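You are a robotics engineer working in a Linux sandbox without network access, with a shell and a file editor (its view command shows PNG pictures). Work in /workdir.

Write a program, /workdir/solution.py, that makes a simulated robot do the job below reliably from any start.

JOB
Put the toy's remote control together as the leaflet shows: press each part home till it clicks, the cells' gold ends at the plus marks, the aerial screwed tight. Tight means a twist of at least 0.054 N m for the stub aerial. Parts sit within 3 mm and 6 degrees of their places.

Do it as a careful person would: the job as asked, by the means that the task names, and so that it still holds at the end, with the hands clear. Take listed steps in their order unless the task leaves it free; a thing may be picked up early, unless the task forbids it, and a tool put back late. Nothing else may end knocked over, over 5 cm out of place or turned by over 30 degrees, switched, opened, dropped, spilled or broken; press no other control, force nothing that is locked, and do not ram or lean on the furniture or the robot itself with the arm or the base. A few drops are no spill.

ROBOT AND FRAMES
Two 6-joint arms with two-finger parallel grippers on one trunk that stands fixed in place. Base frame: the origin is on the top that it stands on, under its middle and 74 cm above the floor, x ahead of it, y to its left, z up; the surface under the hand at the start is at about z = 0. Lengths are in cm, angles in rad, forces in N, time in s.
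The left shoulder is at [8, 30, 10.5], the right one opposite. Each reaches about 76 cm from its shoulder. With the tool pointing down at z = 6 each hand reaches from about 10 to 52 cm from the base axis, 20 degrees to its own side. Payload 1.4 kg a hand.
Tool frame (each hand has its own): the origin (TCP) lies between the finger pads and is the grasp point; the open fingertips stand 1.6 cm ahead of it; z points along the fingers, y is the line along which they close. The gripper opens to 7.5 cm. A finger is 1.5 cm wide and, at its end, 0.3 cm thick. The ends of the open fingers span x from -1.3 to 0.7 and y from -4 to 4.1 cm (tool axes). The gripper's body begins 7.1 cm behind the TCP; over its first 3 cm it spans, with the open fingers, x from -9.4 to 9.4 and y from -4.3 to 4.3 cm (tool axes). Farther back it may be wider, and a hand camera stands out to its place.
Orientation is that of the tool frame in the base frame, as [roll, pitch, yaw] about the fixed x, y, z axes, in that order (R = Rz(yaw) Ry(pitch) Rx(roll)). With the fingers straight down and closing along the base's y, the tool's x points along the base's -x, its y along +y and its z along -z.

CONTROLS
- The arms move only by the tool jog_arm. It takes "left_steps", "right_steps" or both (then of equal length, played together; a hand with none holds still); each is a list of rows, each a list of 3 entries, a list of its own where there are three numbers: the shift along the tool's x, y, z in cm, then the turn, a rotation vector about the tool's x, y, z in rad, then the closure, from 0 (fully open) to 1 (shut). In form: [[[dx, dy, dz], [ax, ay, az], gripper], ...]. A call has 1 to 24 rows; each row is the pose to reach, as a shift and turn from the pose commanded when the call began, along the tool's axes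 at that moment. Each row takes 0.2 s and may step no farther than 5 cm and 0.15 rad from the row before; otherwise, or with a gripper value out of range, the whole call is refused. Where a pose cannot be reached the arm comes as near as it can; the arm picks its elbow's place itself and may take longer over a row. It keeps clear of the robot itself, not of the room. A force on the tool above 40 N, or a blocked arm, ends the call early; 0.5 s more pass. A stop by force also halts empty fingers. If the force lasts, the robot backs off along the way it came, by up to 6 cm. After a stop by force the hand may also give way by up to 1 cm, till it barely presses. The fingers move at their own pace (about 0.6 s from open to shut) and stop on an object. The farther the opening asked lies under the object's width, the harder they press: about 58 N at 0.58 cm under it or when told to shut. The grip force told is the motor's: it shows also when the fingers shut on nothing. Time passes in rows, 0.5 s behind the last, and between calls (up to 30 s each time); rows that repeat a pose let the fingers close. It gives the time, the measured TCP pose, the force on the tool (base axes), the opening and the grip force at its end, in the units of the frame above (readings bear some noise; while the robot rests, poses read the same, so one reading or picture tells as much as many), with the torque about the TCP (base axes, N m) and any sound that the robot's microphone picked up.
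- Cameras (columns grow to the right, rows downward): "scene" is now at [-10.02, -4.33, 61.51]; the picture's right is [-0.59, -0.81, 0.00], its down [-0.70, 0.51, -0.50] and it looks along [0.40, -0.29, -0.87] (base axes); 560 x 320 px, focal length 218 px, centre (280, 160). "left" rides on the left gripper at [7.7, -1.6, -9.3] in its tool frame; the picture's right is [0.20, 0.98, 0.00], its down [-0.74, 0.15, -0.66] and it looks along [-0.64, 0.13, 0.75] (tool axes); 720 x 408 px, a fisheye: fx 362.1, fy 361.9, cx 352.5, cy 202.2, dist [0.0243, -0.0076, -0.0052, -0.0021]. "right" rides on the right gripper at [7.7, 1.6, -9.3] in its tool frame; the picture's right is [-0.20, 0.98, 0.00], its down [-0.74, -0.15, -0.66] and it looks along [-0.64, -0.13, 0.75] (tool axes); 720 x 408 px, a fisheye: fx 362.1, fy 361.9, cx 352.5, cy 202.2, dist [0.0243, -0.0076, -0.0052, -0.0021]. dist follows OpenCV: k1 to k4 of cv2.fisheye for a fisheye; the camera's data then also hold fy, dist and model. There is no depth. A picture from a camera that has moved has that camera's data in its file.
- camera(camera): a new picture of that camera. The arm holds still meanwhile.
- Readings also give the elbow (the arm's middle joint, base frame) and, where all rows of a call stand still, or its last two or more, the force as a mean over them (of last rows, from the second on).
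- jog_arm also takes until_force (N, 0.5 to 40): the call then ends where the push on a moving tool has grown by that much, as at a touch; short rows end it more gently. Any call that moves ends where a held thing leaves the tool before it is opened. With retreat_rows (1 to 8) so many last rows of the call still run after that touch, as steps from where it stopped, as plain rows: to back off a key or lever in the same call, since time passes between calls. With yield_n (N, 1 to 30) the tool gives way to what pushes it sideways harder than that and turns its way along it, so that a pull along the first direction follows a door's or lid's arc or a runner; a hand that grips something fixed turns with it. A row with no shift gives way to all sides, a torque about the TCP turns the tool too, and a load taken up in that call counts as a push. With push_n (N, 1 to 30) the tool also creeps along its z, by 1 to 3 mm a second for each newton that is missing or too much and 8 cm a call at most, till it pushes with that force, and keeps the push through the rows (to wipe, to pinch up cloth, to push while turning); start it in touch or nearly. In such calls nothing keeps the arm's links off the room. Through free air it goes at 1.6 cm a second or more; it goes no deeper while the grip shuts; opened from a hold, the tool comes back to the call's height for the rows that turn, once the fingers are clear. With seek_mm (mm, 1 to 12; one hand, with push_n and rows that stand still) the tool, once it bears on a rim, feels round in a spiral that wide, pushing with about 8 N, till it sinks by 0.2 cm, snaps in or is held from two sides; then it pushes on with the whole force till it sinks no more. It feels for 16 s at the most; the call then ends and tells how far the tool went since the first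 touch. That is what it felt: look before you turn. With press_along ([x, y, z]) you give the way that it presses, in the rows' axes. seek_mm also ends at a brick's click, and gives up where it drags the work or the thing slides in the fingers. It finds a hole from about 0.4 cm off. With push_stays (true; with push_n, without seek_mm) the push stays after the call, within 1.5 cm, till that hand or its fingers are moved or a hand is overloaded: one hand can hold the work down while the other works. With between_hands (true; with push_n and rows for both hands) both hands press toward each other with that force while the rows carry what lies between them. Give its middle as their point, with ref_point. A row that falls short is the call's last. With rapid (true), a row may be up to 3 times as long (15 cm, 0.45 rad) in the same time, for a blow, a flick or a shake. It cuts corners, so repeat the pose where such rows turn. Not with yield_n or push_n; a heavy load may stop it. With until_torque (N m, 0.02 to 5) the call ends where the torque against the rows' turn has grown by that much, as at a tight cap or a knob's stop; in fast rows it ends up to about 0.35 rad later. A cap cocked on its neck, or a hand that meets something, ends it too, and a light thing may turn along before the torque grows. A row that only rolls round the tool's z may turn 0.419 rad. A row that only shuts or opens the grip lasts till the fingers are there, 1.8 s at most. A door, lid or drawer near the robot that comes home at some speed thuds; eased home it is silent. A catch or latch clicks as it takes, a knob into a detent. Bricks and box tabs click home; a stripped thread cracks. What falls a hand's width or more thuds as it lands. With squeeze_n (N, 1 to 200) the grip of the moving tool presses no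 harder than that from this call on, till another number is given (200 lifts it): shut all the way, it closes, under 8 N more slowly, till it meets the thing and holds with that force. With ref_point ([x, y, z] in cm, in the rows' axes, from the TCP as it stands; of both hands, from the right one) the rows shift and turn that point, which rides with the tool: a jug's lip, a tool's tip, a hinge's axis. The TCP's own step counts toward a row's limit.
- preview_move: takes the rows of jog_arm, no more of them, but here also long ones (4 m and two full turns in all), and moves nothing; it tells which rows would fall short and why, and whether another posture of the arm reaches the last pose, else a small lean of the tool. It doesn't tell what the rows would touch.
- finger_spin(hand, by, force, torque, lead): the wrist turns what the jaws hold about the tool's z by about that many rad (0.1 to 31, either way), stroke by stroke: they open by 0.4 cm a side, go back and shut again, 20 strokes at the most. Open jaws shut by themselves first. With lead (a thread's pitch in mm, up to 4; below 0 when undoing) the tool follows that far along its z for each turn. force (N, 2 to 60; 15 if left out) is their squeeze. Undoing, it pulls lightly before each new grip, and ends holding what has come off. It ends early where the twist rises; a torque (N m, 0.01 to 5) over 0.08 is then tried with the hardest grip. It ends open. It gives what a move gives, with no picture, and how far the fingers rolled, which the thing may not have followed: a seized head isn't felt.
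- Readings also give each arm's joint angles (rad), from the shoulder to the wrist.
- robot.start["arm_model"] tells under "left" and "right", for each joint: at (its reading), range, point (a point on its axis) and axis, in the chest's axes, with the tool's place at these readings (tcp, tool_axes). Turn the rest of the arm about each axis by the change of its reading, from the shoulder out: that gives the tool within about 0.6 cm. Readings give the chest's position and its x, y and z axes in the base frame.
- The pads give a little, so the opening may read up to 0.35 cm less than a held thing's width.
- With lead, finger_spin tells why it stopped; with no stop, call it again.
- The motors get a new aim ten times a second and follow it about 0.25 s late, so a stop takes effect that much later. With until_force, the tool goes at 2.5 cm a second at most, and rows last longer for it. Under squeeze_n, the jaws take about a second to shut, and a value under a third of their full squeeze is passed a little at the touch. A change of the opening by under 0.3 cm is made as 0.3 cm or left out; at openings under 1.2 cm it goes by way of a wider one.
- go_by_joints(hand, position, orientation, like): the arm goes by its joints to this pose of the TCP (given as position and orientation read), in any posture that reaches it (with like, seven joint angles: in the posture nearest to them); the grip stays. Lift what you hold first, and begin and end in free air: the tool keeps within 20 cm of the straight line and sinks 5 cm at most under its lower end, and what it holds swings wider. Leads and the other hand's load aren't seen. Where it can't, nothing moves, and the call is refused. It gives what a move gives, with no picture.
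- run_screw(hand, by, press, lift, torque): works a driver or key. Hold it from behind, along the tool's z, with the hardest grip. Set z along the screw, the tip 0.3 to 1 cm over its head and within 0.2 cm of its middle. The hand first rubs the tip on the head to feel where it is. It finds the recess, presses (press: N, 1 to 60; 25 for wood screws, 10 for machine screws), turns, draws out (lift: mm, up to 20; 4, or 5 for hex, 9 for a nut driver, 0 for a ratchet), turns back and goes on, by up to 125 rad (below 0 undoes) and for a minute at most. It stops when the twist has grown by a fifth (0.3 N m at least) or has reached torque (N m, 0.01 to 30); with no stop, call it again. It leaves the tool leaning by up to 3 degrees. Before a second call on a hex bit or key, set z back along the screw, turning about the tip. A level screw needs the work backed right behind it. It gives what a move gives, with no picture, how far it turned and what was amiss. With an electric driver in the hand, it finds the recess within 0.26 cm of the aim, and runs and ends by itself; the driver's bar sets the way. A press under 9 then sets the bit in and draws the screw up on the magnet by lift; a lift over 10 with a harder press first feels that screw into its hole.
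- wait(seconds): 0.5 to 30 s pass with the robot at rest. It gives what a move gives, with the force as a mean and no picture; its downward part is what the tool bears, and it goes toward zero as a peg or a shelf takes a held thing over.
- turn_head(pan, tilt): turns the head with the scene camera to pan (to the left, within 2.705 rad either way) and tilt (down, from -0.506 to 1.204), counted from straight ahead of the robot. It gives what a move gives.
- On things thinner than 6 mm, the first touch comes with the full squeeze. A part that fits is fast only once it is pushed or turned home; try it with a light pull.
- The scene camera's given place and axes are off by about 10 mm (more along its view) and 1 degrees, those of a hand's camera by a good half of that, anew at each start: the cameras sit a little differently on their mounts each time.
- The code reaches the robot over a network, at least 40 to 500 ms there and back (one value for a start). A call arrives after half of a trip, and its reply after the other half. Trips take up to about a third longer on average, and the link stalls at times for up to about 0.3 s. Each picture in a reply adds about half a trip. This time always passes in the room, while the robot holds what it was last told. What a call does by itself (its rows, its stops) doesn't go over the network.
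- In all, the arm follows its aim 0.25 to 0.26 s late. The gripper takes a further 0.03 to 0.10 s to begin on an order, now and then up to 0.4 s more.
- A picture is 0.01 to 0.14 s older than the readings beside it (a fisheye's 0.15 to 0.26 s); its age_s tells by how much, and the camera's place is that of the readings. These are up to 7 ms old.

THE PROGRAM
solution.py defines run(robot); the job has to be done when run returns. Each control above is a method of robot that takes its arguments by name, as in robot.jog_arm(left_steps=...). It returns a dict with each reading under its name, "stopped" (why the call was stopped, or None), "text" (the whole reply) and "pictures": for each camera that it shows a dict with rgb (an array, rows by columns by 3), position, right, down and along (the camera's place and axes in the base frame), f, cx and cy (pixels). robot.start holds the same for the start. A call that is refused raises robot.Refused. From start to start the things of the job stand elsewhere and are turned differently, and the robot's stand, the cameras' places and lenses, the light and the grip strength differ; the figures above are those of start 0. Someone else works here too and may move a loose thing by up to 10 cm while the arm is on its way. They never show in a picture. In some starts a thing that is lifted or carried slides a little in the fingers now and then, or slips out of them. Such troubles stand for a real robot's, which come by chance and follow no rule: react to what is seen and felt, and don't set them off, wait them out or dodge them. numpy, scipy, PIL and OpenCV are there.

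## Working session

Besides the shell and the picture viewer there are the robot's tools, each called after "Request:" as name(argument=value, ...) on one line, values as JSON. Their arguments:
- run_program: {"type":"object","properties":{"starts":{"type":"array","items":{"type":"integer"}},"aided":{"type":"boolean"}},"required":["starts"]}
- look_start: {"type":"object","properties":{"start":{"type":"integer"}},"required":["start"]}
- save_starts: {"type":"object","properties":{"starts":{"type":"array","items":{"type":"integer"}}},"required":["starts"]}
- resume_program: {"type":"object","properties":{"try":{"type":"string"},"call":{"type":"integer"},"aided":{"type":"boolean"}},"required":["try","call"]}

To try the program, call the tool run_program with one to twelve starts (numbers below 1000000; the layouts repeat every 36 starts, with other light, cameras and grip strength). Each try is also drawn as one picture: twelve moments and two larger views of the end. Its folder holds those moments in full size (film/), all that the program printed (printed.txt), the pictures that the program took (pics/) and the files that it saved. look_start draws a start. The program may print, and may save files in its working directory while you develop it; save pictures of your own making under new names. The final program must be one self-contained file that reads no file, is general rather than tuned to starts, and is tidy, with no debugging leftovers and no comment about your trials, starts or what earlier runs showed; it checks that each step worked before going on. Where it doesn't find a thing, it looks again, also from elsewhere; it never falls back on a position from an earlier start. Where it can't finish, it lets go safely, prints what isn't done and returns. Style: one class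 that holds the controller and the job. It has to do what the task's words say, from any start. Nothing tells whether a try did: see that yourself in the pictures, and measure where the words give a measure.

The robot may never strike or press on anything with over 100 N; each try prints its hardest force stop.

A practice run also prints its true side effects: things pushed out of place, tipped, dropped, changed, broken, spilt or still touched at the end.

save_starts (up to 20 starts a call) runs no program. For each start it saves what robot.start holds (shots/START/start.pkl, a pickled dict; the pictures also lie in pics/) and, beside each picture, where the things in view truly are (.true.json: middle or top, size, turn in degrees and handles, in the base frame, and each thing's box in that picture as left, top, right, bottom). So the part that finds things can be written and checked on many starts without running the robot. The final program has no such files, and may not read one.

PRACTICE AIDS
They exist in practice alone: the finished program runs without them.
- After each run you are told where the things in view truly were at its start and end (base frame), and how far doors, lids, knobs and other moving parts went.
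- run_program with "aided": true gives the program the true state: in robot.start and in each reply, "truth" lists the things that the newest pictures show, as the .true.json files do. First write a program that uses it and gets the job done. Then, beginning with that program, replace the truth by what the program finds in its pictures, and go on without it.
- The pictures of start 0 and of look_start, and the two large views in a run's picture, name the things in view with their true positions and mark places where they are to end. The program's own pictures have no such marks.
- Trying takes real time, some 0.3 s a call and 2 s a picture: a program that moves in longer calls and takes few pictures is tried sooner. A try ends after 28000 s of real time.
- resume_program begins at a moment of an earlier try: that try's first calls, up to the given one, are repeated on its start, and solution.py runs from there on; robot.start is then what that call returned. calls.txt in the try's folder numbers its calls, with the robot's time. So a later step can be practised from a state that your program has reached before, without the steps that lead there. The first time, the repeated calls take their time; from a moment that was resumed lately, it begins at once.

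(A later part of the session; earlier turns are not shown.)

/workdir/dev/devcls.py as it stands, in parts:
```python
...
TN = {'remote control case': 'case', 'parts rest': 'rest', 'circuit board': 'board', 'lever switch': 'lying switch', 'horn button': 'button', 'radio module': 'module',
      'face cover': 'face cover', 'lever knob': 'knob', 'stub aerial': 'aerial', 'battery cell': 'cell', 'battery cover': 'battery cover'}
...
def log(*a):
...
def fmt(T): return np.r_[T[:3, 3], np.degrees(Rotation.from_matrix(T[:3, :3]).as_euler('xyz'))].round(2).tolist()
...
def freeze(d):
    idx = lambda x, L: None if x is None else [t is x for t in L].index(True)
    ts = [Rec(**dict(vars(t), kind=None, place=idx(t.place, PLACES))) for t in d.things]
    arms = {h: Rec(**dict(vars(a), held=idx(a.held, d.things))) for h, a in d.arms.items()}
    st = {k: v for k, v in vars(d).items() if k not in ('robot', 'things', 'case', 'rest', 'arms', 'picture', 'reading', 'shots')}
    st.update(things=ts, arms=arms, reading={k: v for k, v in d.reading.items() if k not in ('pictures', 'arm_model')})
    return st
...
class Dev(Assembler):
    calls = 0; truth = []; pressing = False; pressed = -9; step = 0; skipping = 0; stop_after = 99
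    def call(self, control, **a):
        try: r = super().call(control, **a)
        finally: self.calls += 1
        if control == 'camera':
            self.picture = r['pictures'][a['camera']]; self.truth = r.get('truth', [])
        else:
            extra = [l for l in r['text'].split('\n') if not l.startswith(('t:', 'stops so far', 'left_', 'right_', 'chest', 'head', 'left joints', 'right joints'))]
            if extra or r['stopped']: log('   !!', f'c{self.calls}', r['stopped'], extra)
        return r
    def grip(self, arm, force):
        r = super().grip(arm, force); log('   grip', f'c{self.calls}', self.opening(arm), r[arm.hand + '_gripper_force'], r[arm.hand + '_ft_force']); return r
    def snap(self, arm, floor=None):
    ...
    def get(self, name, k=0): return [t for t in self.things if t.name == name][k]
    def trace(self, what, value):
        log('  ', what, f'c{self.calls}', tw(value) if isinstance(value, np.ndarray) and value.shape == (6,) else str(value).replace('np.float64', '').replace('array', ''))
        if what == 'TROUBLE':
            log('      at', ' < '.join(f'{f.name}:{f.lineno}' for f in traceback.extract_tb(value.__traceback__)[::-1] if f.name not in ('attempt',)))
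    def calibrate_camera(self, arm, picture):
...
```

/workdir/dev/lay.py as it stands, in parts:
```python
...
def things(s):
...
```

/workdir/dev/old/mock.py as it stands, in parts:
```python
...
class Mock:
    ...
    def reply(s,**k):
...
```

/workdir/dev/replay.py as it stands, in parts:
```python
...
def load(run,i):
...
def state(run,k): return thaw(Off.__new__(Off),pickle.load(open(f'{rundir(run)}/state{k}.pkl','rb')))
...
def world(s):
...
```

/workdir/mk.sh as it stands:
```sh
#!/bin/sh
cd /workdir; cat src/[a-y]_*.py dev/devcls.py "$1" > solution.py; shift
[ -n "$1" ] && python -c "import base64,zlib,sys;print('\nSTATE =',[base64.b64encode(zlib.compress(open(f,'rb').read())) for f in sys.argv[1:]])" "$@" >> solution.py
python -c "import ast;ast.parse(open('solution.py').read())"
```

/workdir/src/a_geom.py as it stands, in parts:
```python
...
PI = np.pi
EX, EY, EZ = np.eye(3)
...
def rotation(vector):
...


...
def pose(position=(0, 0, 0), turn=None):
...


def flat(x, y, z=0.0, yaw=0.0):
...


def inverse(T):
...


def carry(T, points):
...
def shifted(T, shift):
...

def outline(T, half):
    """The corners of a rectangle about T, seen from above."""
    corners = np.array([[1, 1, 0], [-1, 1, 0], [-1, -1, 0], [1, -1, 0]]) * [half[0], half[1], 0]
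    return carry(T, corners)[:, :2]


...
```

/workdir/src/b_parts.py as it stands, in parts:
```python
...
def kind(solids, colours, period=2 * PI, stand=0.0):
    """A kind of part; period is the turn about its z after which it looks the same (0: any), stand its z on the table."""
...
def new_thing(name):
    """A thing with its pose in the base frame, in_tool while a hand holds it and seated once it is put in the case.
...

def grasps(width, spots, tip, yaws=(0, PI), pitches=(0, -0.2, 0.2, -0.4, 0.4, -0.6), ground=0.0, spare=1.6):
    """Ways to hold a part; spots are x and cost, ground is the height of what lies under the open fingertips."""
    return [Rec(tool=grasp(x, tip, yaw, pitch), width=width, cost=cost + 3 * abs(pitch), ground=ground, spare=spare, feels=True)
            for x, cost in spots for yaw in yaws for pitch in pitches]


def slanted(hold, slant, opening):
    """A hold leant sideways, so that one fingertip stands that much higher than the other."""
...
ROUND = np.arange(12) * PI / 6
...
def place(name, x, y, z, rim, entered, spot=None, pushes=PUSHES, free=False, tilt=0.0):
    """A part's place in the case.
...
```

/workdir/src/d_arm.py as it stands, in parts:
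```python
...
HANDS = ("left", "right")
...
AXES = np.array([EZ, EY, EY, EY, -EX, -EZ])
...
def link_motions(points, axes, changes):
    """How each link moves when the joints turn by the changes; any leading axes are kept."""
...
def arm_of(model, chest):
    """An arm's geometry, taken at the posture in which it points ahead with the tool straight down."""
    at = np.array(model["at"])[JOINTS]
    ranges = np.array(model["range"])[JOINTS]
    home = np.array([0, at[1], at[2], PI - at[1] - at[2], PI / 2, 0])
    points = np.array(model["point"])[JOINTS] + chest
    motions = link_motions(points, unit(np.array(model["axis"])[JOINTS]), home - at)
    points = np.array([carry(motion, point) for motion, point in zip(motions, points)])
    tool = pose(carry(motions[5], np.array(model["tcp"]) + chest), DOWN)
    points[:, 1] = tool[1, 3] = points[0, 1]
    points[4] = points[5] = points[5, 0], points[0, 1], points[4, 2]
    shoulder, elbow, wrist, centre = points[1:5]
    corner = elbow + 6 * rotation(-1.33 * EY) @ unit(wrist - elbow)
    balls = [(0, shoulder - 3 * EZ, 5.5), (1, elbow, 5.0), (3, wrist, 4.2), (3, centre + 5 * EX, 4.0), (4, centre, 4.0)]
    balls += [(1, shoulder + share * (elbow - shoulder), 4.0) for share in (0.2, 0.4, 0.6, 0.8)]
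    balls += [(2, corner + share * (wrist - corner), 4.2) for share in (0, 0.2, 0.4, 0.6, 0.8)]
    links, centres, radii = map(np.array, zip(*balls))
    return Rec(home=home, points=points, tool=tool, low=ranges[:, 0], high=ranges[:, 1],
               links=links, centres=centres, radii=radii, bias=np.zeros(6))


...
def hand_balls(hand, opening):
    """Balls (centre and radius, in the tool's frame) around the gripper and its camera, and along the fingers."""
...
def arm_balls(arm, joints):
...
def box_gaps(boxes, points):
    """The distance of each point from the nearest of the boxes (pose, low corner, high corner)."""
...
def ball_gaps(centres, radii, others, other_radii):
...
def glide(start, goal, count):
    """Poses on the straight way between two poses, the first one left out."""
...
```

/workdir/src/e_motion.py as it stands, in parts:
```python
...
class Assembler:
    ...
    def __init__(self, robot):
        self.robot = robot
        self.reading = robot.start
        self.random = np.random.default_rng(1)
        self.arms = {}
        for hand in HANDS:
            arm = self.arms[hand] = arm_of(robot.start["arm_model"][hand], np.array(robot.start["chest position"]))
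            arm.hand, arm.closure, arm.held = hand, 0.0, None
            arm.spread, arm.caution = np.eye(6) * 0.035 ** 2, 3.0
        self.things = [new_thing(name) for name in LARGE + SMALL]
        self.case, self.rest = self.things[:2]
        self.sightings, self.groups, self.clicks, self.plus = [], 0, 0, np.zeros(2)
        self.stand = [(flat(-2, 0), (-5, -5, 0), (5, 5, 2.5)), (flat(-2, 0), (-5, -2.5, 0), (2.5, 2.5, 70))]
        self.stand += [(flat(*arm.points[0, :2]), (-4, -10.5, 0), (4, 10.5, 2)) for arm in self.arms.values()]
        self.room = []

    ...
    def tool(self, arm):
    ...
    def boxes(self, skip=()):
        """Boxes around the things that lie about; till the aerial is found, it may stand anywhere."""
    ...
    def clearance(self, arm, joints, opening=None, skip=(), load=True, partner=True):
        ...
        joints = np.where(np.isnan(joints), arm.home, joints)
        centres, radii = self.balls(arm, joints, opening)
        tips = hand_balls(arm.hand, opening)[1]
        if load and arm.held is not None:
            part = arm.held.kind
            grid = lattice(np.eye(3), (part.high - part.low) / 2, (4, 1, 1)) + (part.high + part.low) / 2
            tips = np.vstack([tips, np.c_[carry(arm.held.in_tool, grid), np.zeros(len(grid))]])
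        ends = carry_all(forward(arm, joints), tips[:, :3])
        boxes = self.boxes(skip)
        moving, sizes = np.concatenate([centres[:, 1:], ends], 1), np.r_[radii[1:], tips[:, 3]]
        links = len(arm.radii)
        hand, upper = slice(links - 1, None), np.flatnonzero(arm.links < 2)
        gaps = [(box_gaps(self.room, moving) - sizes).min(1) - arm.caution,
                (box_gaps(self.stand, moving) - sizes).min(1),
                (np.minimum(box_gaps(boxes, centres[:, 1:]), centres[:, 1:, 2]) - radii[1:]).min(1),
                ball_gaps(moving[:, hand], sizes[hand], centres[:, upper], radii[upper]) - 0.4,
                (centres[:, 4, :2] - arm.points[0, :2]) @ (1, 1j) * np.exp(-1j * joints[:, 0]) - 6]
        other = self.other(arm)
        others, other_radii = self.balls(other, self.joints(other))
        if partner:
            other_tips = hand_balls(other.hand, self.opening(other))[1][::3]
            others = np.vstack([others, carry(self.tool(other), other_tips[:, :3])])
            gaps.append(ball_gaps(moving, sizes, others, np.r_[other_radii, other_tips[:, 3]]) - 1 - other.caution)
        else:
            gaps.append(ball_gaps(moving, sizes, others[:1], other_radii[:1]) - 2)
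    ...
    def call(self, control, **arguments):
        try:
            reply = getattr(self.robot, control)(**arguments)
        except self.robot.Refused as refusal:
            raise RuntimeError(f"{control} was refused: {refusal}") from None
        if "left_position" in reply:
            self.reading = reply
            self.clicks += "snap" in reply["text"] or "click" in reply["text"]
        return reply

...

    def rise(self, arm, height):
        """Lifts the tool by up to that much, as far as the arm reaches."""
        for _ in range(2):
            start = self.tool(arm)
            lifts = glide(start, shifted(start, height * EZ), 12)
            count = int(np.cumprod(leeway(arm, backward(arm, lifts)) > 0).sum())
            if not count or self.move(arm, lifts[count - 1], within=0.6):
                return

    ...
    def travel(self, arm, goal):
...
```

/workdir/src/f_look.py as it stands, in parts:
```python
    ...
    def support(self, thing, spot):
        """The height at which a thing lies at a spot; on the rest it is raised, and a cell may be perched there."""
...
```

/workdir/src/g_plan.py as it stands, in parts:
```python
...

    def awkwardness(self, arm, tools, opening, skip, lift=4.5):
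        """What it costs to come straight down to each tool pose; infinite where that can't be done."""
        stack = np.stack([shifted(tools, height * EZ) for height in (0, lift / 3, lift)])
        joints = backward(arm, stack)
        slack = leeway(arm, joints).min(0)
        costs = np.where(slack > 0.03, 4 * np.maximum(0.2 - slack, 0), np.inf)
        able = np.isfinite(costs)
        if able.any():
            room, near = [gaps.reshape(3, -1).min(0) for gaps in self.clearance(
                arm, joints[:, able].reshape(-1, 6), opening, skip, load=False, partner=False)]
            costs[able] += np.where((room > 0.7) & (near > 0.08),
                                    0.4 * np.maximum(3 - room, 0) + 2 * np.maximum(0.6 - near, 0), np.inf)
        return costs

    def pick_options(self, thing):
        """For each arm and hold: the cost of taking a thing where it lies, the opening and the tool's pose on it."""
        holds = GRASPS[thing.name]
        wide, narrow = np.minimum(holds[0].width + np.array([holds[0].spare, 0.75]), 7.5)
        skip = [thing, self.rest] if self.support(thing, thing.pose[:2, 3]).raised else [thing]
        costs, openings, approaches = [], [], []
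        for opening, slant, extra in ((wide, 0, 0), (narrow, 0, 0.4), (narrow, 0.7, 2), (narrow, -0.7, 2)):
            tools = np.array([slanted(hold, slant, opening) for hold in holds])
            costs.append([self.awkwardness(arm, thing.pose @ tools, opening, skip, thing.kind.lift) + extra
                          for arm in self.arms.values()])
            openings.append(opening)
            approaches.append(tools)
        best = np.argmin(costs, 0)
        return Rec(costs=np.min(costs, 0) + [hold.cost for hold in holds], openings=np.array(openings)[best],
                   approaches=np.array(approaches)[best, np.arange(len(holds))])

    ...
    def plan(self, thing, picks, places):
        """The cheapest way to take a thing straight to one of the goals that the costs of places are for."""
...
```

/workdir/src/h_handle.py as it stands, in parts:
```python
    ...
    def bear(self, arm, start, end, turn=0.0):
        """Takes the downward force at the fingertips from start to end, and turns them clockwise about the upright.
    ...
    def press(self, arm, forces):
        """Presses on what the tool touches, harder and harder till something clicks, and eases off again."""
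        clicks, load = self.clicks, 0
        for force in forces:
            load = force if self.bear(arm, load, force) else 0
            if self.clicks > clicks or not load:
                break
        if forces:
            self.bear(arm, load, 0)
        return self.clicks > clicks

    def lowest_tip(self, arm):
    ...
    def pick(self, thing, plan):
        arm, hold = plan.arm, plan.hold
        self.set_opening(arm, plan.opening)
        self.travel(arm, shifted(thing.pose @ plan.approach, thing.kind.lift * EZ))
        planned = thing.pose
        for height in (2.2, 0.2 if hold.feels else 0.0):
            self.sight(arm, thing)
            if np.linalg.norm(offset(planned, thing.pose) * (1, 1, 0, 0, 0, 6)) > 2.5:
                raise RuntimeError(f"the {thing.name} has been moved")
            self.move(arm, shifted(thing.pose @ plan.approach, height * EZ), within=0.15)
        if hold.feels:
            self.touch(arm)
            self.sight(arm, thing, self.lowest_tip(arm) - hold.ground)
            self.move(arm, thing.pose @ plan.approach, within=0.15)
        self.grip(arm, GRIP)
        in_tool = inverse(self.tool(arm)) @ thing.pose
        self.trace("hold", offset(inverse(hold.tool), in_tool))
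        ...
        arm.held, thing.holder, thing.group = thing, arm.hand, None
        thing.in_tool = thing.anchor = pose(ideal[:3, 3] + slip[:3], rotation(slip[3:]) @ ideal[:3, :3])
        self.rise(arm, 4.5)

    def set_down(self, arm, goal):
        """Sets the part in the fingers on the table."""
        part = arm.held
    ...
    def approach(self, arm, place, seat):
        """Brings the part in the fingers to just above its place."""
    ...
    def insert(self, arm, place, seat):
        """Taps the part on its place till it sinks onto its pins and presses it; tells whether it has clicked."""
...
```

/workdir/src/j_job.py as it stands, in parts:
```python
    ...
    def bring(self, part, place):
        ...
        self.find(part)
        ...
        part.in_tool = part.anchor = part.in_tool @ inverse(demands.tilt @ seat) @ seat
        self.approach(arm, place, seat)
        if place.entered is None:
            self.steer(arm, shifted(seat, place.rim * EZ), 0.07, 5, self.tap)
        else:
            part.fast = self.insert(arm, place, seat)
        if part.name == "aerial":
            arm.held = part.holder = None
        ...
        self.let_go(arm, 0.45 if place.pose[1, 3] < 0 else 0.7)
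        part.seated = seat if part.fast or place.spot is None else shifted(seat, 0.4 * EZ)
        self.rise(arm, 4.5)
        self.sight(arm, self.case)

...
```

```bash
cd /workdir && export OMP_NUM_THREADS=1 && cat > /tmp/a.py <<'EOF'
exec(open('/workdir/dev/replay.py').read())
from scipy.optimize import minimize
out,arms=pickle.load(open('runs/040_start0/prev.pkl','rb'))
ok=np.array(['row 2' not in o[5] for o in out])
H=[];U=[];W=[]
for h,op,q,T,room,text in out:
    arm=arms[h]; b,f=hand_balls(h,op); M=link_motions(arm.points,AXES,q-arm.home)
    links,_=arm_balls(arm,q)
    P=np.vstack([np.c_[carry(T,b[:,:3]),b[:,3]],np.c_[carry(T,f[:,:3]),f[:,3]],np.c_[links[2:5],arm.radii[2:5]]])
    # in link0 frame, origin on yaw axis
    o=arm.points[0]*(1,1,0)
    P[:,:3]=carry(inverse(M[0]),P[:,:3])-o; H.append(P); U.append(q[1])
H=np.array(H);U=np.array(U); nb=len(b); print(H.shape,nb)
def seg(P,a,b):
    d=b-a; t=np.clip(((P-a[...,None,:])*d[...,None,:]).sum(-1)/(d*d).sum(-1)[...,None],0,1); return np.linalg.norm(P-a[...,None,:]-t[...,None]*d[...,None,:],axis=-1)
N=len(H); sh=np.tile([2,0,10.5],(N,1)); el=sh+26.4*np.c_[np.sin(U),0*U,np.cos(U)]
groups={'body':slice(0,1),'cam':slice(1,4),'rail':slice(4,10),'fbase':slice(10,16),'fing':slice(16,-3),'wrist':slice(-3,None)}
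def parts(x):
    P=H[...,:3]; R=H[...,3].copy()
    for k,g in enumerate(groups.values()): R[:,g]+=x[5+k] if k else 0
    g1=seg(P,np.tile([0,0,0.],(N,1)),np.tile([0,0,6.],(N,1)))-x[0]-R
    g2=seg(P,sh+(x[3],-x[2],x[4]),sh+(x[3],x[2],x[4]))-x[1]-R
    g3=seg(P,sh,el)-x[5]-R
    return np.stack([g1,g2,g3])
def loss(x):
    g=parts(x).min((0,2)); return np.logaddexp(0,-g*(2*ok-1)/.25).mean()+.003*((x-x0)**2).sum()
x0=np.array([3.2,3.5,2,0,0,3,0,0,0,0,0.])
g=parts(x0).min((0,2)); print(((g>0)==ok).mean())
for lo in np.arange(-4,4,.5): m=(g>=lo)&(g<lo+.5); print(lo,m.sum(),ok[m].mean().round(2))
r=minimize(loss,x0,method='Powell',options=dict(maxiter=4,xtol=.02)); print(r.x,r.fun); G=parts(r.x); g=G.min((0,2)); print(((g>0)==ok).mean())
for lo in np.arange(-4,4,.5): m=(g>=lo)&(g<lo+.5); print(lo,m.sum(),ok[m].mean().round(2))
for k in range(3): print(k,{n:int(((G[k][:,s].min(1)==g)&(abs(g)<1.5)).sum()) for n,s in groups.items()})
EOF
python /tmp/a.py 2>&1 | grep -v Warn
```

```text
(880, 75, 4) 16
0.8795454545454545
-4.0 55 0.2
-3.5 72 0.15
-3.0 49 0.04
-2.5 55 0.05
-2.0 76 0.0
-1.5 61 0.02
-1.0 54 0.09
-0.5 60 0.17
0.0 50 0.42
0.5 41 0.63
1.0 36 0.94
1.5 44 1.0
2.0 41 0.95
2.5 39 1.0
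3.0 32 1.0
3.5 19 1.0
[ 2.44  3.57  0.94  1.2  -1.91  2.19  0.06 -0.74 -0.35 -0.35 -0.  ] 0.6797623659199051
0.8818181818181818
-4.0 18 0.06
-3.5 61 0.13
-3.0 95 0.17
-2.5 77 0.12
-2.0 70 0.06
-1.5 74 0.03
-1.0 61 0.02
-0.5 67 0.22
0.0 54 0.41
0.5 48 0.79
1.0 50 0.94
1.5 36 0.94
2.0 43 0.98
2.5 28 1.0
3.0 29 1.0
3.5 22 1.0
0 {'body': 0, 'cam': 0, 'rail': 0, 'fbase': 0, 'fing': 0, 'wrist': 0}
1 {'body': 0, 'cam': 54, 'rail': 24, 'fbase': 154, 'fing': 40, 'wrist': 0}
2 {'body': 0, 'cam': 81, 'rail': 0, 'fbase': 1, 'fing': 0, 'wrist': 0}
```

```bash
cd /workdir && export OMP_NUM_THREADS=1 && sed -i '/^r=minimize/,$d; /^for lo/d' /tmp/a.py && cat >> /tmp/a.py <<'EOF'
G=parts(x0)
for i in np.flatnonzero(ok&(g<-1.5))[:14]:
    k,j=np.unravel_index(G[:,i].argmin(),G[:,i].shape); print(out[i][0],out[i][1],out[i][2].round(2),k,j,g[i].round(1),H[i,j].round(1),out[i][5][:50])
print()
for i in np.flatnonzero(~ok&(g>0.5))[:22]:
    k,j=np.unravel_index(G[:,i].argmin(),G[:,i].shape); print(out[i][0],out[i][1],out[i][2].round(2),k,j,g[i].round(1),H[i,j].round(1),out[i][5][40:130])
EOF
python /tmp/a.py 2>&1 | grep -v Warn
```

```text
(880, 75, 4) 16
0.8795454545454545
left 2.5 [ 0.83 -0.7   2.77  1.22  2.28  1.36] 1 8 -3.5 [ 4.3 -3.1 10.   2.6] left hand would fall short: row 1, 2 (row 1: the a
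left 2.5 [ 0.8  -1.31  2.74  1.39  2.19  1.14] 1 8 -4.4 [ 1.3 -3.  11.6  2.6] left hand would fall short: row 1, 2 (row 1: the a
left 2.5 [-0.63 -0.89  2.65  1.15  1.53  0.16] 2 1 -3.1 [-2.1  0.7 11.5  2. ] left hand would fall short: row 1, 2 (row 1: the a
left 2.5 [-0.33 -1.13  2.77  1.31  1.17 -0.78] 1 9 -5.3 [ 1.9  2.6 11.   2.6] left hand would fall short: row 1, 2 (row 1: the a
left 2.5 [ 0.74 -1.25  2.73  1.33  2.09  0.69] 1 8 -3.5 [ 1.7 -3.7 12.4  2.6] left hand would fall short: row 1, 2 (row 1: the a
left 2.5 [ 0.28 -1.15  2.82  1.13  2.07  0.42] 1 3 -4.9 [ 1.8 -0.7 10.8  1.8] left hand would fall short: row 1, 2 (row 1: the a
left 2.5 [-1.05 -1.15  2.65  1.42  0.97 -1.01] 1 2 -2.8 [ 1.7 -3.6 12.   1.5] left hand would fall short: row 1, 2 (row 1: the a
left 2.5 [-0.75 -1.21  2.78  1.17  1.52  0.15] 1 3 -3.7 [ 1.2  0.7 11.9  1.8] left hand would fall short: row 1, 2 (row 1: the a
left 2.5 [ 0.9  -1.    2.68  1.36  2.03  1.11] 1 15 -3.8 [ 2.6 -2.8  9.7  1.6] left hand would fall short: row 1, 2 (row 1: the a
left 2.5 [-0.71 -1.07  2.64  1.29  1.1  -0.55] 1 2 -2.2 [ 0.6 -2.3 12.9  1.5] left hand would fall short: row 1, 2 (row 1: the a
left 2.5 [ 0.46 -1.06  2.76  1.25  1.86  0.5 ] 1 8 -4.6 [ 3.1 -2.8 11.2  2.6] left hand would fall short: row 1, 2 (row 1: the a
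left 2.5 [ 0.74 -1.05  2.7   1.14  1.82  0.3 ] 2 2 -3.8 [ 0.3  0.3 12.2  1.5] left hand would fall short: row 1, 2 (row 1: the a
left 5.0 [ 0.22 -0.87  2.65  1.23  1.74  0.48] 1 15 -2.3 [ 4.4 -3.4 10.1  1.6] left hand would fall short: row 1, 2 (row 1: the a
left 5.0 [ 0.   -1.24  2.81  1.16  1.39  0.19] 1 3 -4.0 [ 1.1  1.6 11.5  1.8] left hand would fall short: row 1, 2 (row 1: the a

left 2.5 [-1.24 -0.13  2.61  1.04  1.2   1.12] 1 8 2.3 [10.1  4.3  9.5  2.6] : the arm would meet the robot's body; short by 1.9 cm and 0.0 rad; no clear posture reach
left 2.5 [-0.98 -0.48  2.49  1.24  1.42  0.56] 1 15 0.8 [ 7.9  1.5 11.3  1.6] : the arm would meet the robot's body; short by 0.4 cm and 0.0 rad; no clear posture reach
left 5.0 [-0.33 -0.43  2.59  1.1   1.38 -0.93] 1 12 0.6 [7.3 1.3 8.4 1.6] : the arm would meet the robot's body; short by 1.0 cm and 0.0 rad; no clear posture reach
left 5.0 [ 0.94 -0.54  2.7   1.    1.81 -1.24] 1 9 0.8 [ 8.6 -3.8 10.2  2.6] : the arm would meet the robot's body; short by 1.3 cm and 0.0 rad; no clear posture reach
left 5.0 [ 0.89  0.04  2.53  1.13  1.76 -0.28] 0 19 0.6 [ 3.3 -2.2  0.9  0.2] : the arm would meet the robot's body; short by 1.0 cm and 0.0 rad; no clear posture reach
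left 5.0 [ 0.65 -0.35  2.61  1.04  1.75 -0.58] 1 12 1.3 [ 7.6 -0.8  7.2  1.6] : the arm would meet the robot's body; short by 0.6 cm and 0.0 rad; no clear posture reach
left 5.0 [ 1.1  -0.37  2.6   1.26  2.37  1.92] 1 15 0.9 [ 7.1 -4.3  8.3  1.6] : the arm would meet the robot's body; short by 1.3 cm and 0.0 rad; no clear posture reach
left 5.0 [-1.24 -0.19  2.53  1.14  1.22  1.18] 1 15 2.5 [8.6 5.6 9.5 1.6] : the arm would meet the robot's body; short by 1.2 cm and 0.0 rad; no clear posture reach
right 2.5 [ 0.47  0.03  2.37  1.11  1.57 -0.39] 1 1 0.9 [ 7.3 -3.2 13.7  2. ] 2: the arm would meet the robot's body; short by 0.4 cm and 0.0 rad; no clear posture reac
right 2.5 [ 1.08 -0.46  2.65  1.08  2.21  1.33] 1 8 0.6 [ 8.7 -2.6 10.4  2.6] 2: the arm would meet the robot's body; short by 1.9 cm and 0.0 rad; no clear posture reac
right 2.5 [-0.45 -0.22  2.58  1.13  1.51  0.5 ] 1 15 1.0 [7.2 0.2 7.5 1.6] 2: the arm would meet the robot's body; short by 0.7 cm and 0.0 rad; no clear posture reac
right 2.5 [ 0.91  0.03  2.41  1.37  1.66 -0.51] 1 39 0.6 [ 6.  -1.9  8.1  0.6] 2: the arm would meet the robot's body; short by 0.7 cm and 0.0 rad; no clear posture reac
right 2.5 [-1.35 -0.32  2.69  1.    1.19  0.92] 1 8 0.6 [8.3 3.7 9.4 2.6] 2: the arm would meet the robot's body; short by 1.2 cm and 0.0 rad; no clear posture reac
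right 2.5 [-0.3  -0.52  2.53  1.32  1.4   1.39] 1 14 0.6 [ 7.6  2.5 11.3  1.6] 2: the arm would meet the robot's body; short by 0.3 cm and 0.0 rad; no clear posture reac
right 5.0 [ 1.13  0.28  2.35  1.38  1.82 -0.38] 2 1 1.3 [ 8.4 -4.7 17.9  2. ] 2: the arm would meet the robot's body; short by 0.9 cm and 0.0 rad; no clear posture reac
right 5.0 [ 1.4  -0.1   2.56  1.12  2.05 -0.34] 1 1 0.6 [ 3.2 -5.5 15.4  2. ] 2: the arm would meet the robot's body; short by 1.5 cm and 0.0 rad; no clear posture reac
right 5.0 [-0.   -0.29  2.42  1.2   1.82 -0.37] 2 1 0.9 [ 4.  -4.6 16.9  2. ] 2: the arm would meet the robot's body; short by 0.7 cm and 0.0 rad; no clear posture reac
right 5.0 [ 0.89 -0.77  2.66  1.08  1.63 -1.39] 1 9 0.6 [ 8.4 -3.  12.3  2.6] 2: the arm would meet the robot's body; short by 0.4 cm and 0.0 rad; no clear posture reac
right 5.0 [-0.57 -0.14  2.63  1.06  1.22  0.79] 1 15 0.6 [5.9 3.8 6.8 1.6] 2: the arm would meet the robot's body; short by 0.4 cm and 0.0 rad; no clear posture reac
```

```bash
cd /workdir && export OMP_NUM_THREADS=1 && sed -i "s/ok=np.array(\['row 2' not in o\[5\] for o in out\])/ok=np.array(['every row' in o[5] for o in out])/; /^def seg/,\$d" /tmp/a.py && cat >> /tmp/a.py <<'EOF'
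N=len(H); sh=np.tile([2,0,10.5],(N,1)); el=26.4*np.c_[np.sin(U),0*U,np.cos(U)]
groups={'body':slice(0,1),'cam':slice(1,4),'rail':slice(4,10),'fbase':slice(10,16),'fing':slice(16,-3),'wrist':slice(-3,None)}
def parts(x):
    P=H[...,:3]; R=H[...,3].copy()
    for k,g in enumerate(list(groups.values())[1:5]): R[:,g]+=x[8+k]
    B=[(np.tile([0,0,x[0]],(N,1)),x[1]),(np.tile([x[2],x[7],x[3]],(N,1)),x[4]),(np.tile([x[2],-x[7],x[3]],(N,1)),x[4])]+[(sh+el*s,x[5] if s>.1 else x[6]) for s in (0.07,.2,.35,.5,.65,.8)]
    return np.stack([np.linalg.norm(P-c[:,None],axis=-1)-r-R for c,r in B])
def loss(x):
    g=parts(x).min((0,2)); return np.logaddexp(0,-g*(2*ok-1)/.2).mean()+.003*((x-x0)**2).sum()
x0=np.array([3,3.5,2,9,4,3,3.5,1,0,0,0,0.])
r=minimize(loss,x0,method='Powell',options=dict(maxiter=5,xtol=.02)); print(r.x,r.fun); G=parts(r.x); g=G.min((0,2)); print(((g>0)==ok).mean())
for lo in np.arange(-2,2,.25): m=(g>=lo)&(g<lo+.25); print(lo,m.sum(),ok[m].mean().round(2))
for k in range(len(G)): print(k,{n:int(((G[k][:,s].min(1)==g)&(abs(g)<1.5)).sum()) for n,s in groups.items()})
EOF
python /tmp/a.py 2>&1 | grep -v Warn
```

```text
(880, 75, 4) 16
[ 3.    3.5   2.22  8.91  4.04  3.33  4.11  0.72 -0.07  0.15  0.18  0.04] 0.10784958594940541
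0.9511363636363637
-2.0 28 0.0
-1.75 39 0.0
-1.5 33 0.0
-1.25 24 0.0
-1.0 26 0.0
-0.75 30 0.07
-0.5 18 0.22
-0.25 29 0.52
0.0 23 0.43
0.25 27 0.78
0.5 24 0.96
0.75 19 1.0
1.0 19 1.0
1.25 30 1.0
1.5 13 0.92
1.75 21 0.95
0 {'body': 0, 'cam': 0, 'rail': 0, 'fbase': 0, 'fing': 0, 'wrist': 0}
1 {'body': 0, 'cam': 8, 'rail': 16, 'fbase': 61, 'fing': 7, 'wrist': 0}
2 {'body': 0, 'cam': 14, 'rail': 28, 'fbase': 69, 'fing': 10, 'wrist': 0}
3 {'body': 0, 'cam': 55, 'rail': 1, 'fbase': 1, 'fing': 0, 'wrist': 0}
4 {'body': 0, 'cam': 25, 'rail': 0, 'fbase': 0, 'fing': 0, 'wrist': 0}
5 {'body': 0, 'cam': 7, 'rail': 0, 'fbase': 0, 'fing': 0, 'wrist': 0}
6 {'body': 0, 'cam': 0, 'rail': 0, 'fbase': 0, 'fing': 0, 'wrist': 0}
7 {'body': 0, 'cam': 0, 'rail': 0, 'fbase': 0, 'fing': 0, 'wrist': 0}
8 {'body': 0, 'cam': 0, 'rail': 0, 'fbase': 0, 'fing': 0, 'wrist': 0}
```

```bash
cd /workdir && sed -n '/plan c201/,/plan c226/p' runs/039_start45/log.txt | cut -c1-220; sed -n 214,224p runs/039_start45/calls.txt; grep -l "slipped\|left the tool" runs/*/log.txt; grep -h -B6 "left the tool" runs/0[0-3]*/log.txt | cut -c1-200 | head -50
```

```text
   plan c201 ('lying switch', 'left', (0.0), (0.0))
 loc 205 l lying switch q0.84 s0.69 n167 [14.62, -14.65, 0.57, 0.49, -0.61, -121.88] e1.2 0.2s
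 loc 210 l lying switch q0.76 s0.65 n157 [14.8, -14.58, 0.56, 0.25, -1.07, -120.21] e1.0 0.2s
   grip c216 1.92 56.2 [0.0, 0.7, -0.4]
   hold c216 [-0.07, -0.04, 0.04] [-0.0, 0.1, -0.4]
   !! c218 stopped in row 15 (left hand): the held thing left the tool; the commanded pose is now the measured one ['stopped in row 15 (left hand): the held thing left the tool; the commanded pose is now the measured one
   TROUBLE c218 the lying switch has slipped out
      at jog:914 < jog:2050 < play:922 < go:995 < travel:1018 < set_down:1436 < stand_up:1816 < bring:1825 < fit_part:1899
 loc 222 l case q0.88 s0.75 n1596 [26.54, 0.14, 0.19, -0.29, -0.4, 0.31] e1.3 0.3s
 loc 224 l lying switch None 0.8s
 loc 226 l lying switch q0.61 s0.59 n27 [16.92, 1.72, 0.0, -0.74, -0.03, -43.11] e0.8 0.9s
   plan c226 ('lying switch', 'right', (3.054252720379413), (0.0))
214 438.1 s jog_arm
215 439.1 s jog_arm
216 440.0 s jog_arm
217 441.4 s jog_arm
218 444.8 s jog_arm
219 445.8 s jog_arm
220 447.2 s jog_arm
221 451.2 s jog_arm
222 451.3 s camera
223 453.5 s jog_arm
224 453.6 s camera
runs/017_start21/log.txt
runs/020_start21/log.txt
runs/039_start45/log.txt
 loc 41 c161 r switch q0.84 s0.73 n167 [30.6, -9.51, -0.12, -0.45, -0.5, -30.75]
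   press 2.5 {} c166 [-8.14, -8.14, -0.06, -179.85, 1.29, 44.73] F [0.8, -0.4, 2.8] open 3.62
 loc 42 c167 r switch q0.78 s0.71 n184 [30.55, -9.41, -0.15, -0.11, -0.31, -30.27]
   floor -0.15 size-based z 0.01 dist 14.5
   grip c173 1.98 28.4 [-0.8, -0.7, 0.3]
   hold [0.22, 0.04, 0.0] [0.2, -0.5, -0.2]
   !! 174 stopped in row 4 (right hand): the held thing left the tool; the commanded pose is now the measured one ['stopped in row 4 (right hand): the held thing left the tool; the commanded pose is n
--
 loc 21 c67 r lying switch q0.85 s0.72 n140 [18.28, -19.69, -0.08, -0.04, -0.55, -115.36]
stand plan ('right', np.float64(0.46734860723646965), 0.55)
 loc 22 c70 r lying switch q0.74 s0.67 n141 [18.69, -19.53, -0.09, 0.46, -0.11, -112.88]
 loc 23 c72 r lying switch q0.85 s0.72 n190 [18.56, -19.35, -0.03, 0.01, -0.45, -116.29]
   grip c76 1.92 57.3 [-0.4, 0.2, 0.6]
   hold [-0.02, 0.01, 0.14] [0.2, 0.2, 0.5]
   !! 78 stopped in row 10 (right hand): the held thing left the tool; the commanded pose is now the measured one ['stopped in row 10 (right hand): the held thing left the tool; the commanded pose is 
--
 loc 201 r lying switch q0.75 s0.59 n54 [14.39, -14.1, 0.1, -0.53, -0.22, -122.37] e0.9 0.6s
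   plan c201 ('lying switch', 'left', (0.0), (0.0))
 loc 205 l lying switch q0.84 s0.69 n167 [14.62, -14.65, 0.57, 0.49, -0.61, -121.88] e1.2 0.2s
 loc 210 l lying switch q0.76 s0.65 n157 [14.8, -14.58, 0.56, 0.25, -1.07, -120.21] e1.0 0.2s
   grip c216 1.92 56.2 [0.0, 0.7, -0.4]
   hold c216 [-0.07, -0.04, 0.04] [-0.0, 0.1, -0.4]
   !! c218 stopped in row 15 (left hand): the held thing left the tool; the commanded pose is now the measured one ['stopped in row 15 (left hand): the held thing left the tool; the commanded pose is 
```

```bash
cd /workdir && export OMP_NUM_THREADS=1 && python - <<'EOF'
import re
def sub(f,a,b,n=1):
    s=open(f).read(); assert s.count(a)>=1,(f,a); open(f,'w').write(s.replace(a,b) if n==0 else s.replace(a,b,n))
sub('src/d_arm.py','''    balls = [(0, shoulder - 3 * EZ, 5.5), (1, elbow, 5.0), (3, wrist, 4.2), (3, centre + 5 * EX, 4.0), (4, centre, 4.0)]
    balls += [(1, shoulder + share * (elbow - shoulder), 4.0) for share in (0.2, 0.4, 0.6, 0.8)]
''','''    balls = [(0, shoulder - 1.5 * EZ, 4.5), (1, elbow, 5.0), (3, wrist, 4.2), (3, centre + 5 * EX, 4.0), (4, centre, 4.0)]
    balls += [(1, shoulder + share * (elbow - shoulder), radius)
              for share, radius in ((0.07, 4.1), (0.2, 3.4), (0.35, 3.4), (0.5, 3.4), (0.65, 3.6), (0.8, 4.0))]
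''')
sub('src/e_motion.py','''        self.stand += [(flat(*arm.points[0, :2]), (-4, -10.5, 0), (4, 10.5, 2)) for arm in self.arms.values()]
''','''        self.stand += [(flat(*arm.points[0, :2]), (-3.3, -width, 0), (3.3, width, height))
                       for arm in self.arms.values() for width, height in ((10, 0.35), (3.3, 5))]
''')
sub('src/e_motion.py','''        gaps = [(box_gaps(self.room, moving) - sizes).min(1) - arm.caution,
                (box_gaps(self.stand, moving) - sizes).min(1),
                (np.minimum(box_gaps(boxes, centres[:, 1:]), centres[:, 1:, 2]) - radii[1:]).min(1),
                ball_gaps(moving[:, hand], sizes[hand], centres[:, upper], radii[upper]) - 0.4,
''','''        gaps = [(box_gaps(self.room, moving) - sizes).min(1) - arm.caution,
                (np.minimum(box_gaps(boxes, centres[:, 1:]), centres[:, 1:, 2]) - radii[1:]).min(1),
                ball_gaps(moving[:, hand], sizes[hand], centres[:, upper], radii[upper]) + 0.3,
''')
sub('src/e_motion.py','''        boxes = self.boxes(skip)
''','''        boxes = self.boxes(skip) + self.stand
''')
sub('src/e_motion.py','''self.sightings, self.groups, self.clicks, self.plus = [], 0, 0, np.zeros(2)''','''self.sightings, self.groups, self.clicked, self.plus = [], 0, False, np.zeros(2)''')
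sub('src/e_motion.py','''            self.reading = reply
            self.clicks += "snap" in reply["text"] or "click" in reply["text"]
''','''            self.reading = reply
        self.clicked |= "snap" in reply["text"] or "click" in reply["text"]
''')
sub('src/h_handle.py','''        clicks, load = self.clicks, 0
        for force in forces:
            load = force if self.bear(arm, load, force) else 0
            if self.clicks > clicks or not load:
                break
        if forces:
            self.bear(arm, load, 0)
        return self.clicks > clicks
''','''        load = 0
        for force in forces:
            load = force if self.bear(arm, load, force) else 0
            if self.clicked or not load:
                break
        if forces:
            self.bear(arm, load, 0)
        return self.clicked
''')
sub('src/j_job.py','''        self.approach(arm, place, seat)
''','''        self.approach(arm, place, seat)
        self.clicked = False
''')
sub('src/j_job.py','''            part.fast = self.insert(arm, place, seat)
''','''            self.insert(arm, place, seat)
''')
sub('src/j_job.py','''        part.seated = seat if part.fast or place.spot is None else shifted(seat, 0.4 * EZ)
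        self.rise(arm, 4.5)
''','''        self.rise(arm, 4.5)
        part.fast = self.clicked
        part.seated = seat if part.fast or place.spot is None else shifted(seat, 0.4 * EZ)
''')
sub('src/g_plan.py','''    def awkwardness(self, arm, tools, opening, skip, lift=4.5):
        """What it costs to come straight down to each tool pose; infinite where that can't be done."""
        stack = np.stack([shifted(tools, height * EZ) for height in (0, lift / 3, lift)])
''','''    def awkwardness(self, arm, tools, opening, skip, lift=4.5, back=False):
        """What it costs to come to each tool pose, from above or along the fingers; infinite where that can't be done."""
        stack = np.stack([tools @ pose(-height * EZ) if back else shifted(tools, height * EZ) for height in (0, lift / 3, lift)])
''')
EOF
cat > /tmp/a.py <<'EOF'
exec(open('/workdir/dev/replay.py').read())
a=state('39:39',463); b=world(3)
for h in HANDS:
    for k in ('links','centres','radii'): setattr(a.arms[h],k,getattr(b.arms[h],k))
a.stand=b.stand; a.things=a.things[:1]+[new_thing('knob')]; a.rest=new_thing('rest'); arm=a.arms['right']
P=(0,-.2,.2,-.4,.4,-.6,.6,-.75)
for name,holds in (('knob',grasps(1.5,[(0,0)],.3,ROUND,P)),('module',grasps(2.6,[(0,0)],.28,(0,PI),P)),('cell',grasps(1.38,[(0,0)],-.2,(0,PI),P,ground=-.69))):
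  for back in (False,True):
    row=[]
    for r in np.arange(6,14,1.):
        good=0
        for yaw in np.arange(6)*PI/6:
            T=flat(6+r*np.cos(-.3),-30+r*np.sin(-.3),.69*(name=='cell'),yaw); op=holds[0].width+.75
            c=min(a.awkwardness(arm,T@np.array([slanted(h,s,op) for h in holds]),op,[a.things[1]],4.5,back).min() for s in (0,.7,-.7))
            good+=np.isfinite(c)
        row.append(int(good))
    print(name,back,row)
EOF
python /tmp/a.py
```

```text
knob False [0, 6, 6, 6, 6, 6, 6, 6]
knob True [6, 6, 6, 6, 6, 6, 6, 6]
module False [0, 1, 5, 6, 6, 6, 6, 6]
module True [1, 4, 5, 6, 6, 6, 6, 6]
cell False [0, 5, 6, 6, 6, 6, 6, 6]
cell True [5, 5, 6, 6, 6, 6, 6, 6]
```

```bash
cd /workdir && export OMP_NUM_THREADS=1 && cat > dev/ed.py <<'EOF'
def sub(f,a,b):
    import glob
    f=glob.glob(f'/workdir/src/{f}_*.py')[0] if len(f)==1 else '/workdir/'+f
    s=open(f).read(); assert s.count(a)==1,(f,s.count(a),a); open(f,'w').write(s.replace(a,b))
EOF
python - <<'EOF'
exec(open('dev/ed.py').read())
sub('a','''def outline(T, half):''','''def withdrawn(tools, distance, back=False):
    """Tool poses lifted by that much, or drawn back along the fingers."""
    return tools @ pose(-distance * EZ) if back else shifted(tools, distance * EZ)


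def outline(T, half):''')
sub('g','''[tools @ pose(-height * EZ) if back else shifted(tools, height * EZ) for height in (0, lift / 3, lift)]''','''[withdrawn(tools, distance, back) for distance in (0, lift / 3, lift)]''')
sub('g','''        skip = [thing, self.rest] if self.support(thing, thing.pose[:2, 3]).raised else [thing]
''','''        raised = self.support(thing, thing.pose[:2, 3]).raised
        skip = [thing, self.rest] if raised else [thing]
''')
sub('g','''opening, skip, thing.kind.lift) + extra''','''opening, skip, thing.kind.lift, not raised) + extra''')
sub('e','''    def rise(self, arm, height):
        """Lifts the tool by up to that much, as far as the arm reaches."""
        for _ in range(2):
            start = self.tool(arm)
            lifts = glide(start, shifted(start, height * EZ), 12)''','''    def rise(self, arm, height, back=False):
        """Lifts the tool or draws it back by up to that much, as far as the arm reaches."""
        for _ in range(2):
            start = self.tool(arm)
            lifts = glide(start, withdrawn(start, height, back), 12)''')
sub('h','''        self.travel(arm, shifted(thing.pose @ plan.approach, thing.kind.lift * EZ))
''','''        back = not self.support(thing, thing.pose[:2, 3]).raised
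        self.travel(arm, withdrawn(thing.pose @ plan.approach, thing.kind.lift, back))
''')
sub('h','''shifted(thing.pose @ plan.approach, height * EZ), within=0.15)''','''withdrawn(thing.pose @ plan.approach, height, back), within=0.15)''')
sub('h','''rotation(slip[3:]) @ ideal[:3, :3])
        self.rise(arm, 4.5)''','''rotation(slip[3:]) @ ideal[:3, :3])
        self.rise(arm, 4.5, back)''')
sub('b','''pitches=(0, -0.2, 0.2, -0.4, 0.4, -0.6)''','''pitches=(0, -0.2, 0.2, -0.4, 0.4, -0.6, 0.6)''')
sub('dev/devcls.py','''        if what == 'TROUBLE':
''','''        if what == 'TROUBLE' and 'slipped' in str(value):
            arm = [a for a in self.arms.values() if a.held][0]; self.dropped = arm.held; log('   SLIP', arm.held.name, fmt(self.tool(arm) @ arm.held.in_tool), 'since grip', round(self.reading['t'] - self.gripped, 1))
        if what == 'TROUBLE':
''')
sub('dev/devcls.py','''r = super().grip(arm, force); log(''','''r = super().grip(arm, force); self.gripped = r['t']; log(''')
sub('dev/devcls.py','''self.truth = r.get('truth', [])
''','''self.truth = r.get('truth', [])
            if self.dropped is not None:
                c = [t for t in self.truth if TN.get(t['name'], '#').endswith(self.dropped.name) and np.linalg.norm(self.dropped.pose[:2, 3] - t['centre'][:2]) < 12]
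                if c: log('   LANDED', [(t['centre'], t['foot_top_z'], t['yaw'], t['tilt']) for t in c]); self.dropped = None
''')
sub('dev/devcls.py','''calls = 0; truth = [];''','''calls = 0; dropped = None; truth = [];''')
sub('dev/devcls.py',"""'reading', 'shots')""","""'reading', 'shots', 'dropped')""")
EOF
./mk.sh dev/none.py
```

```text
(no output)
```

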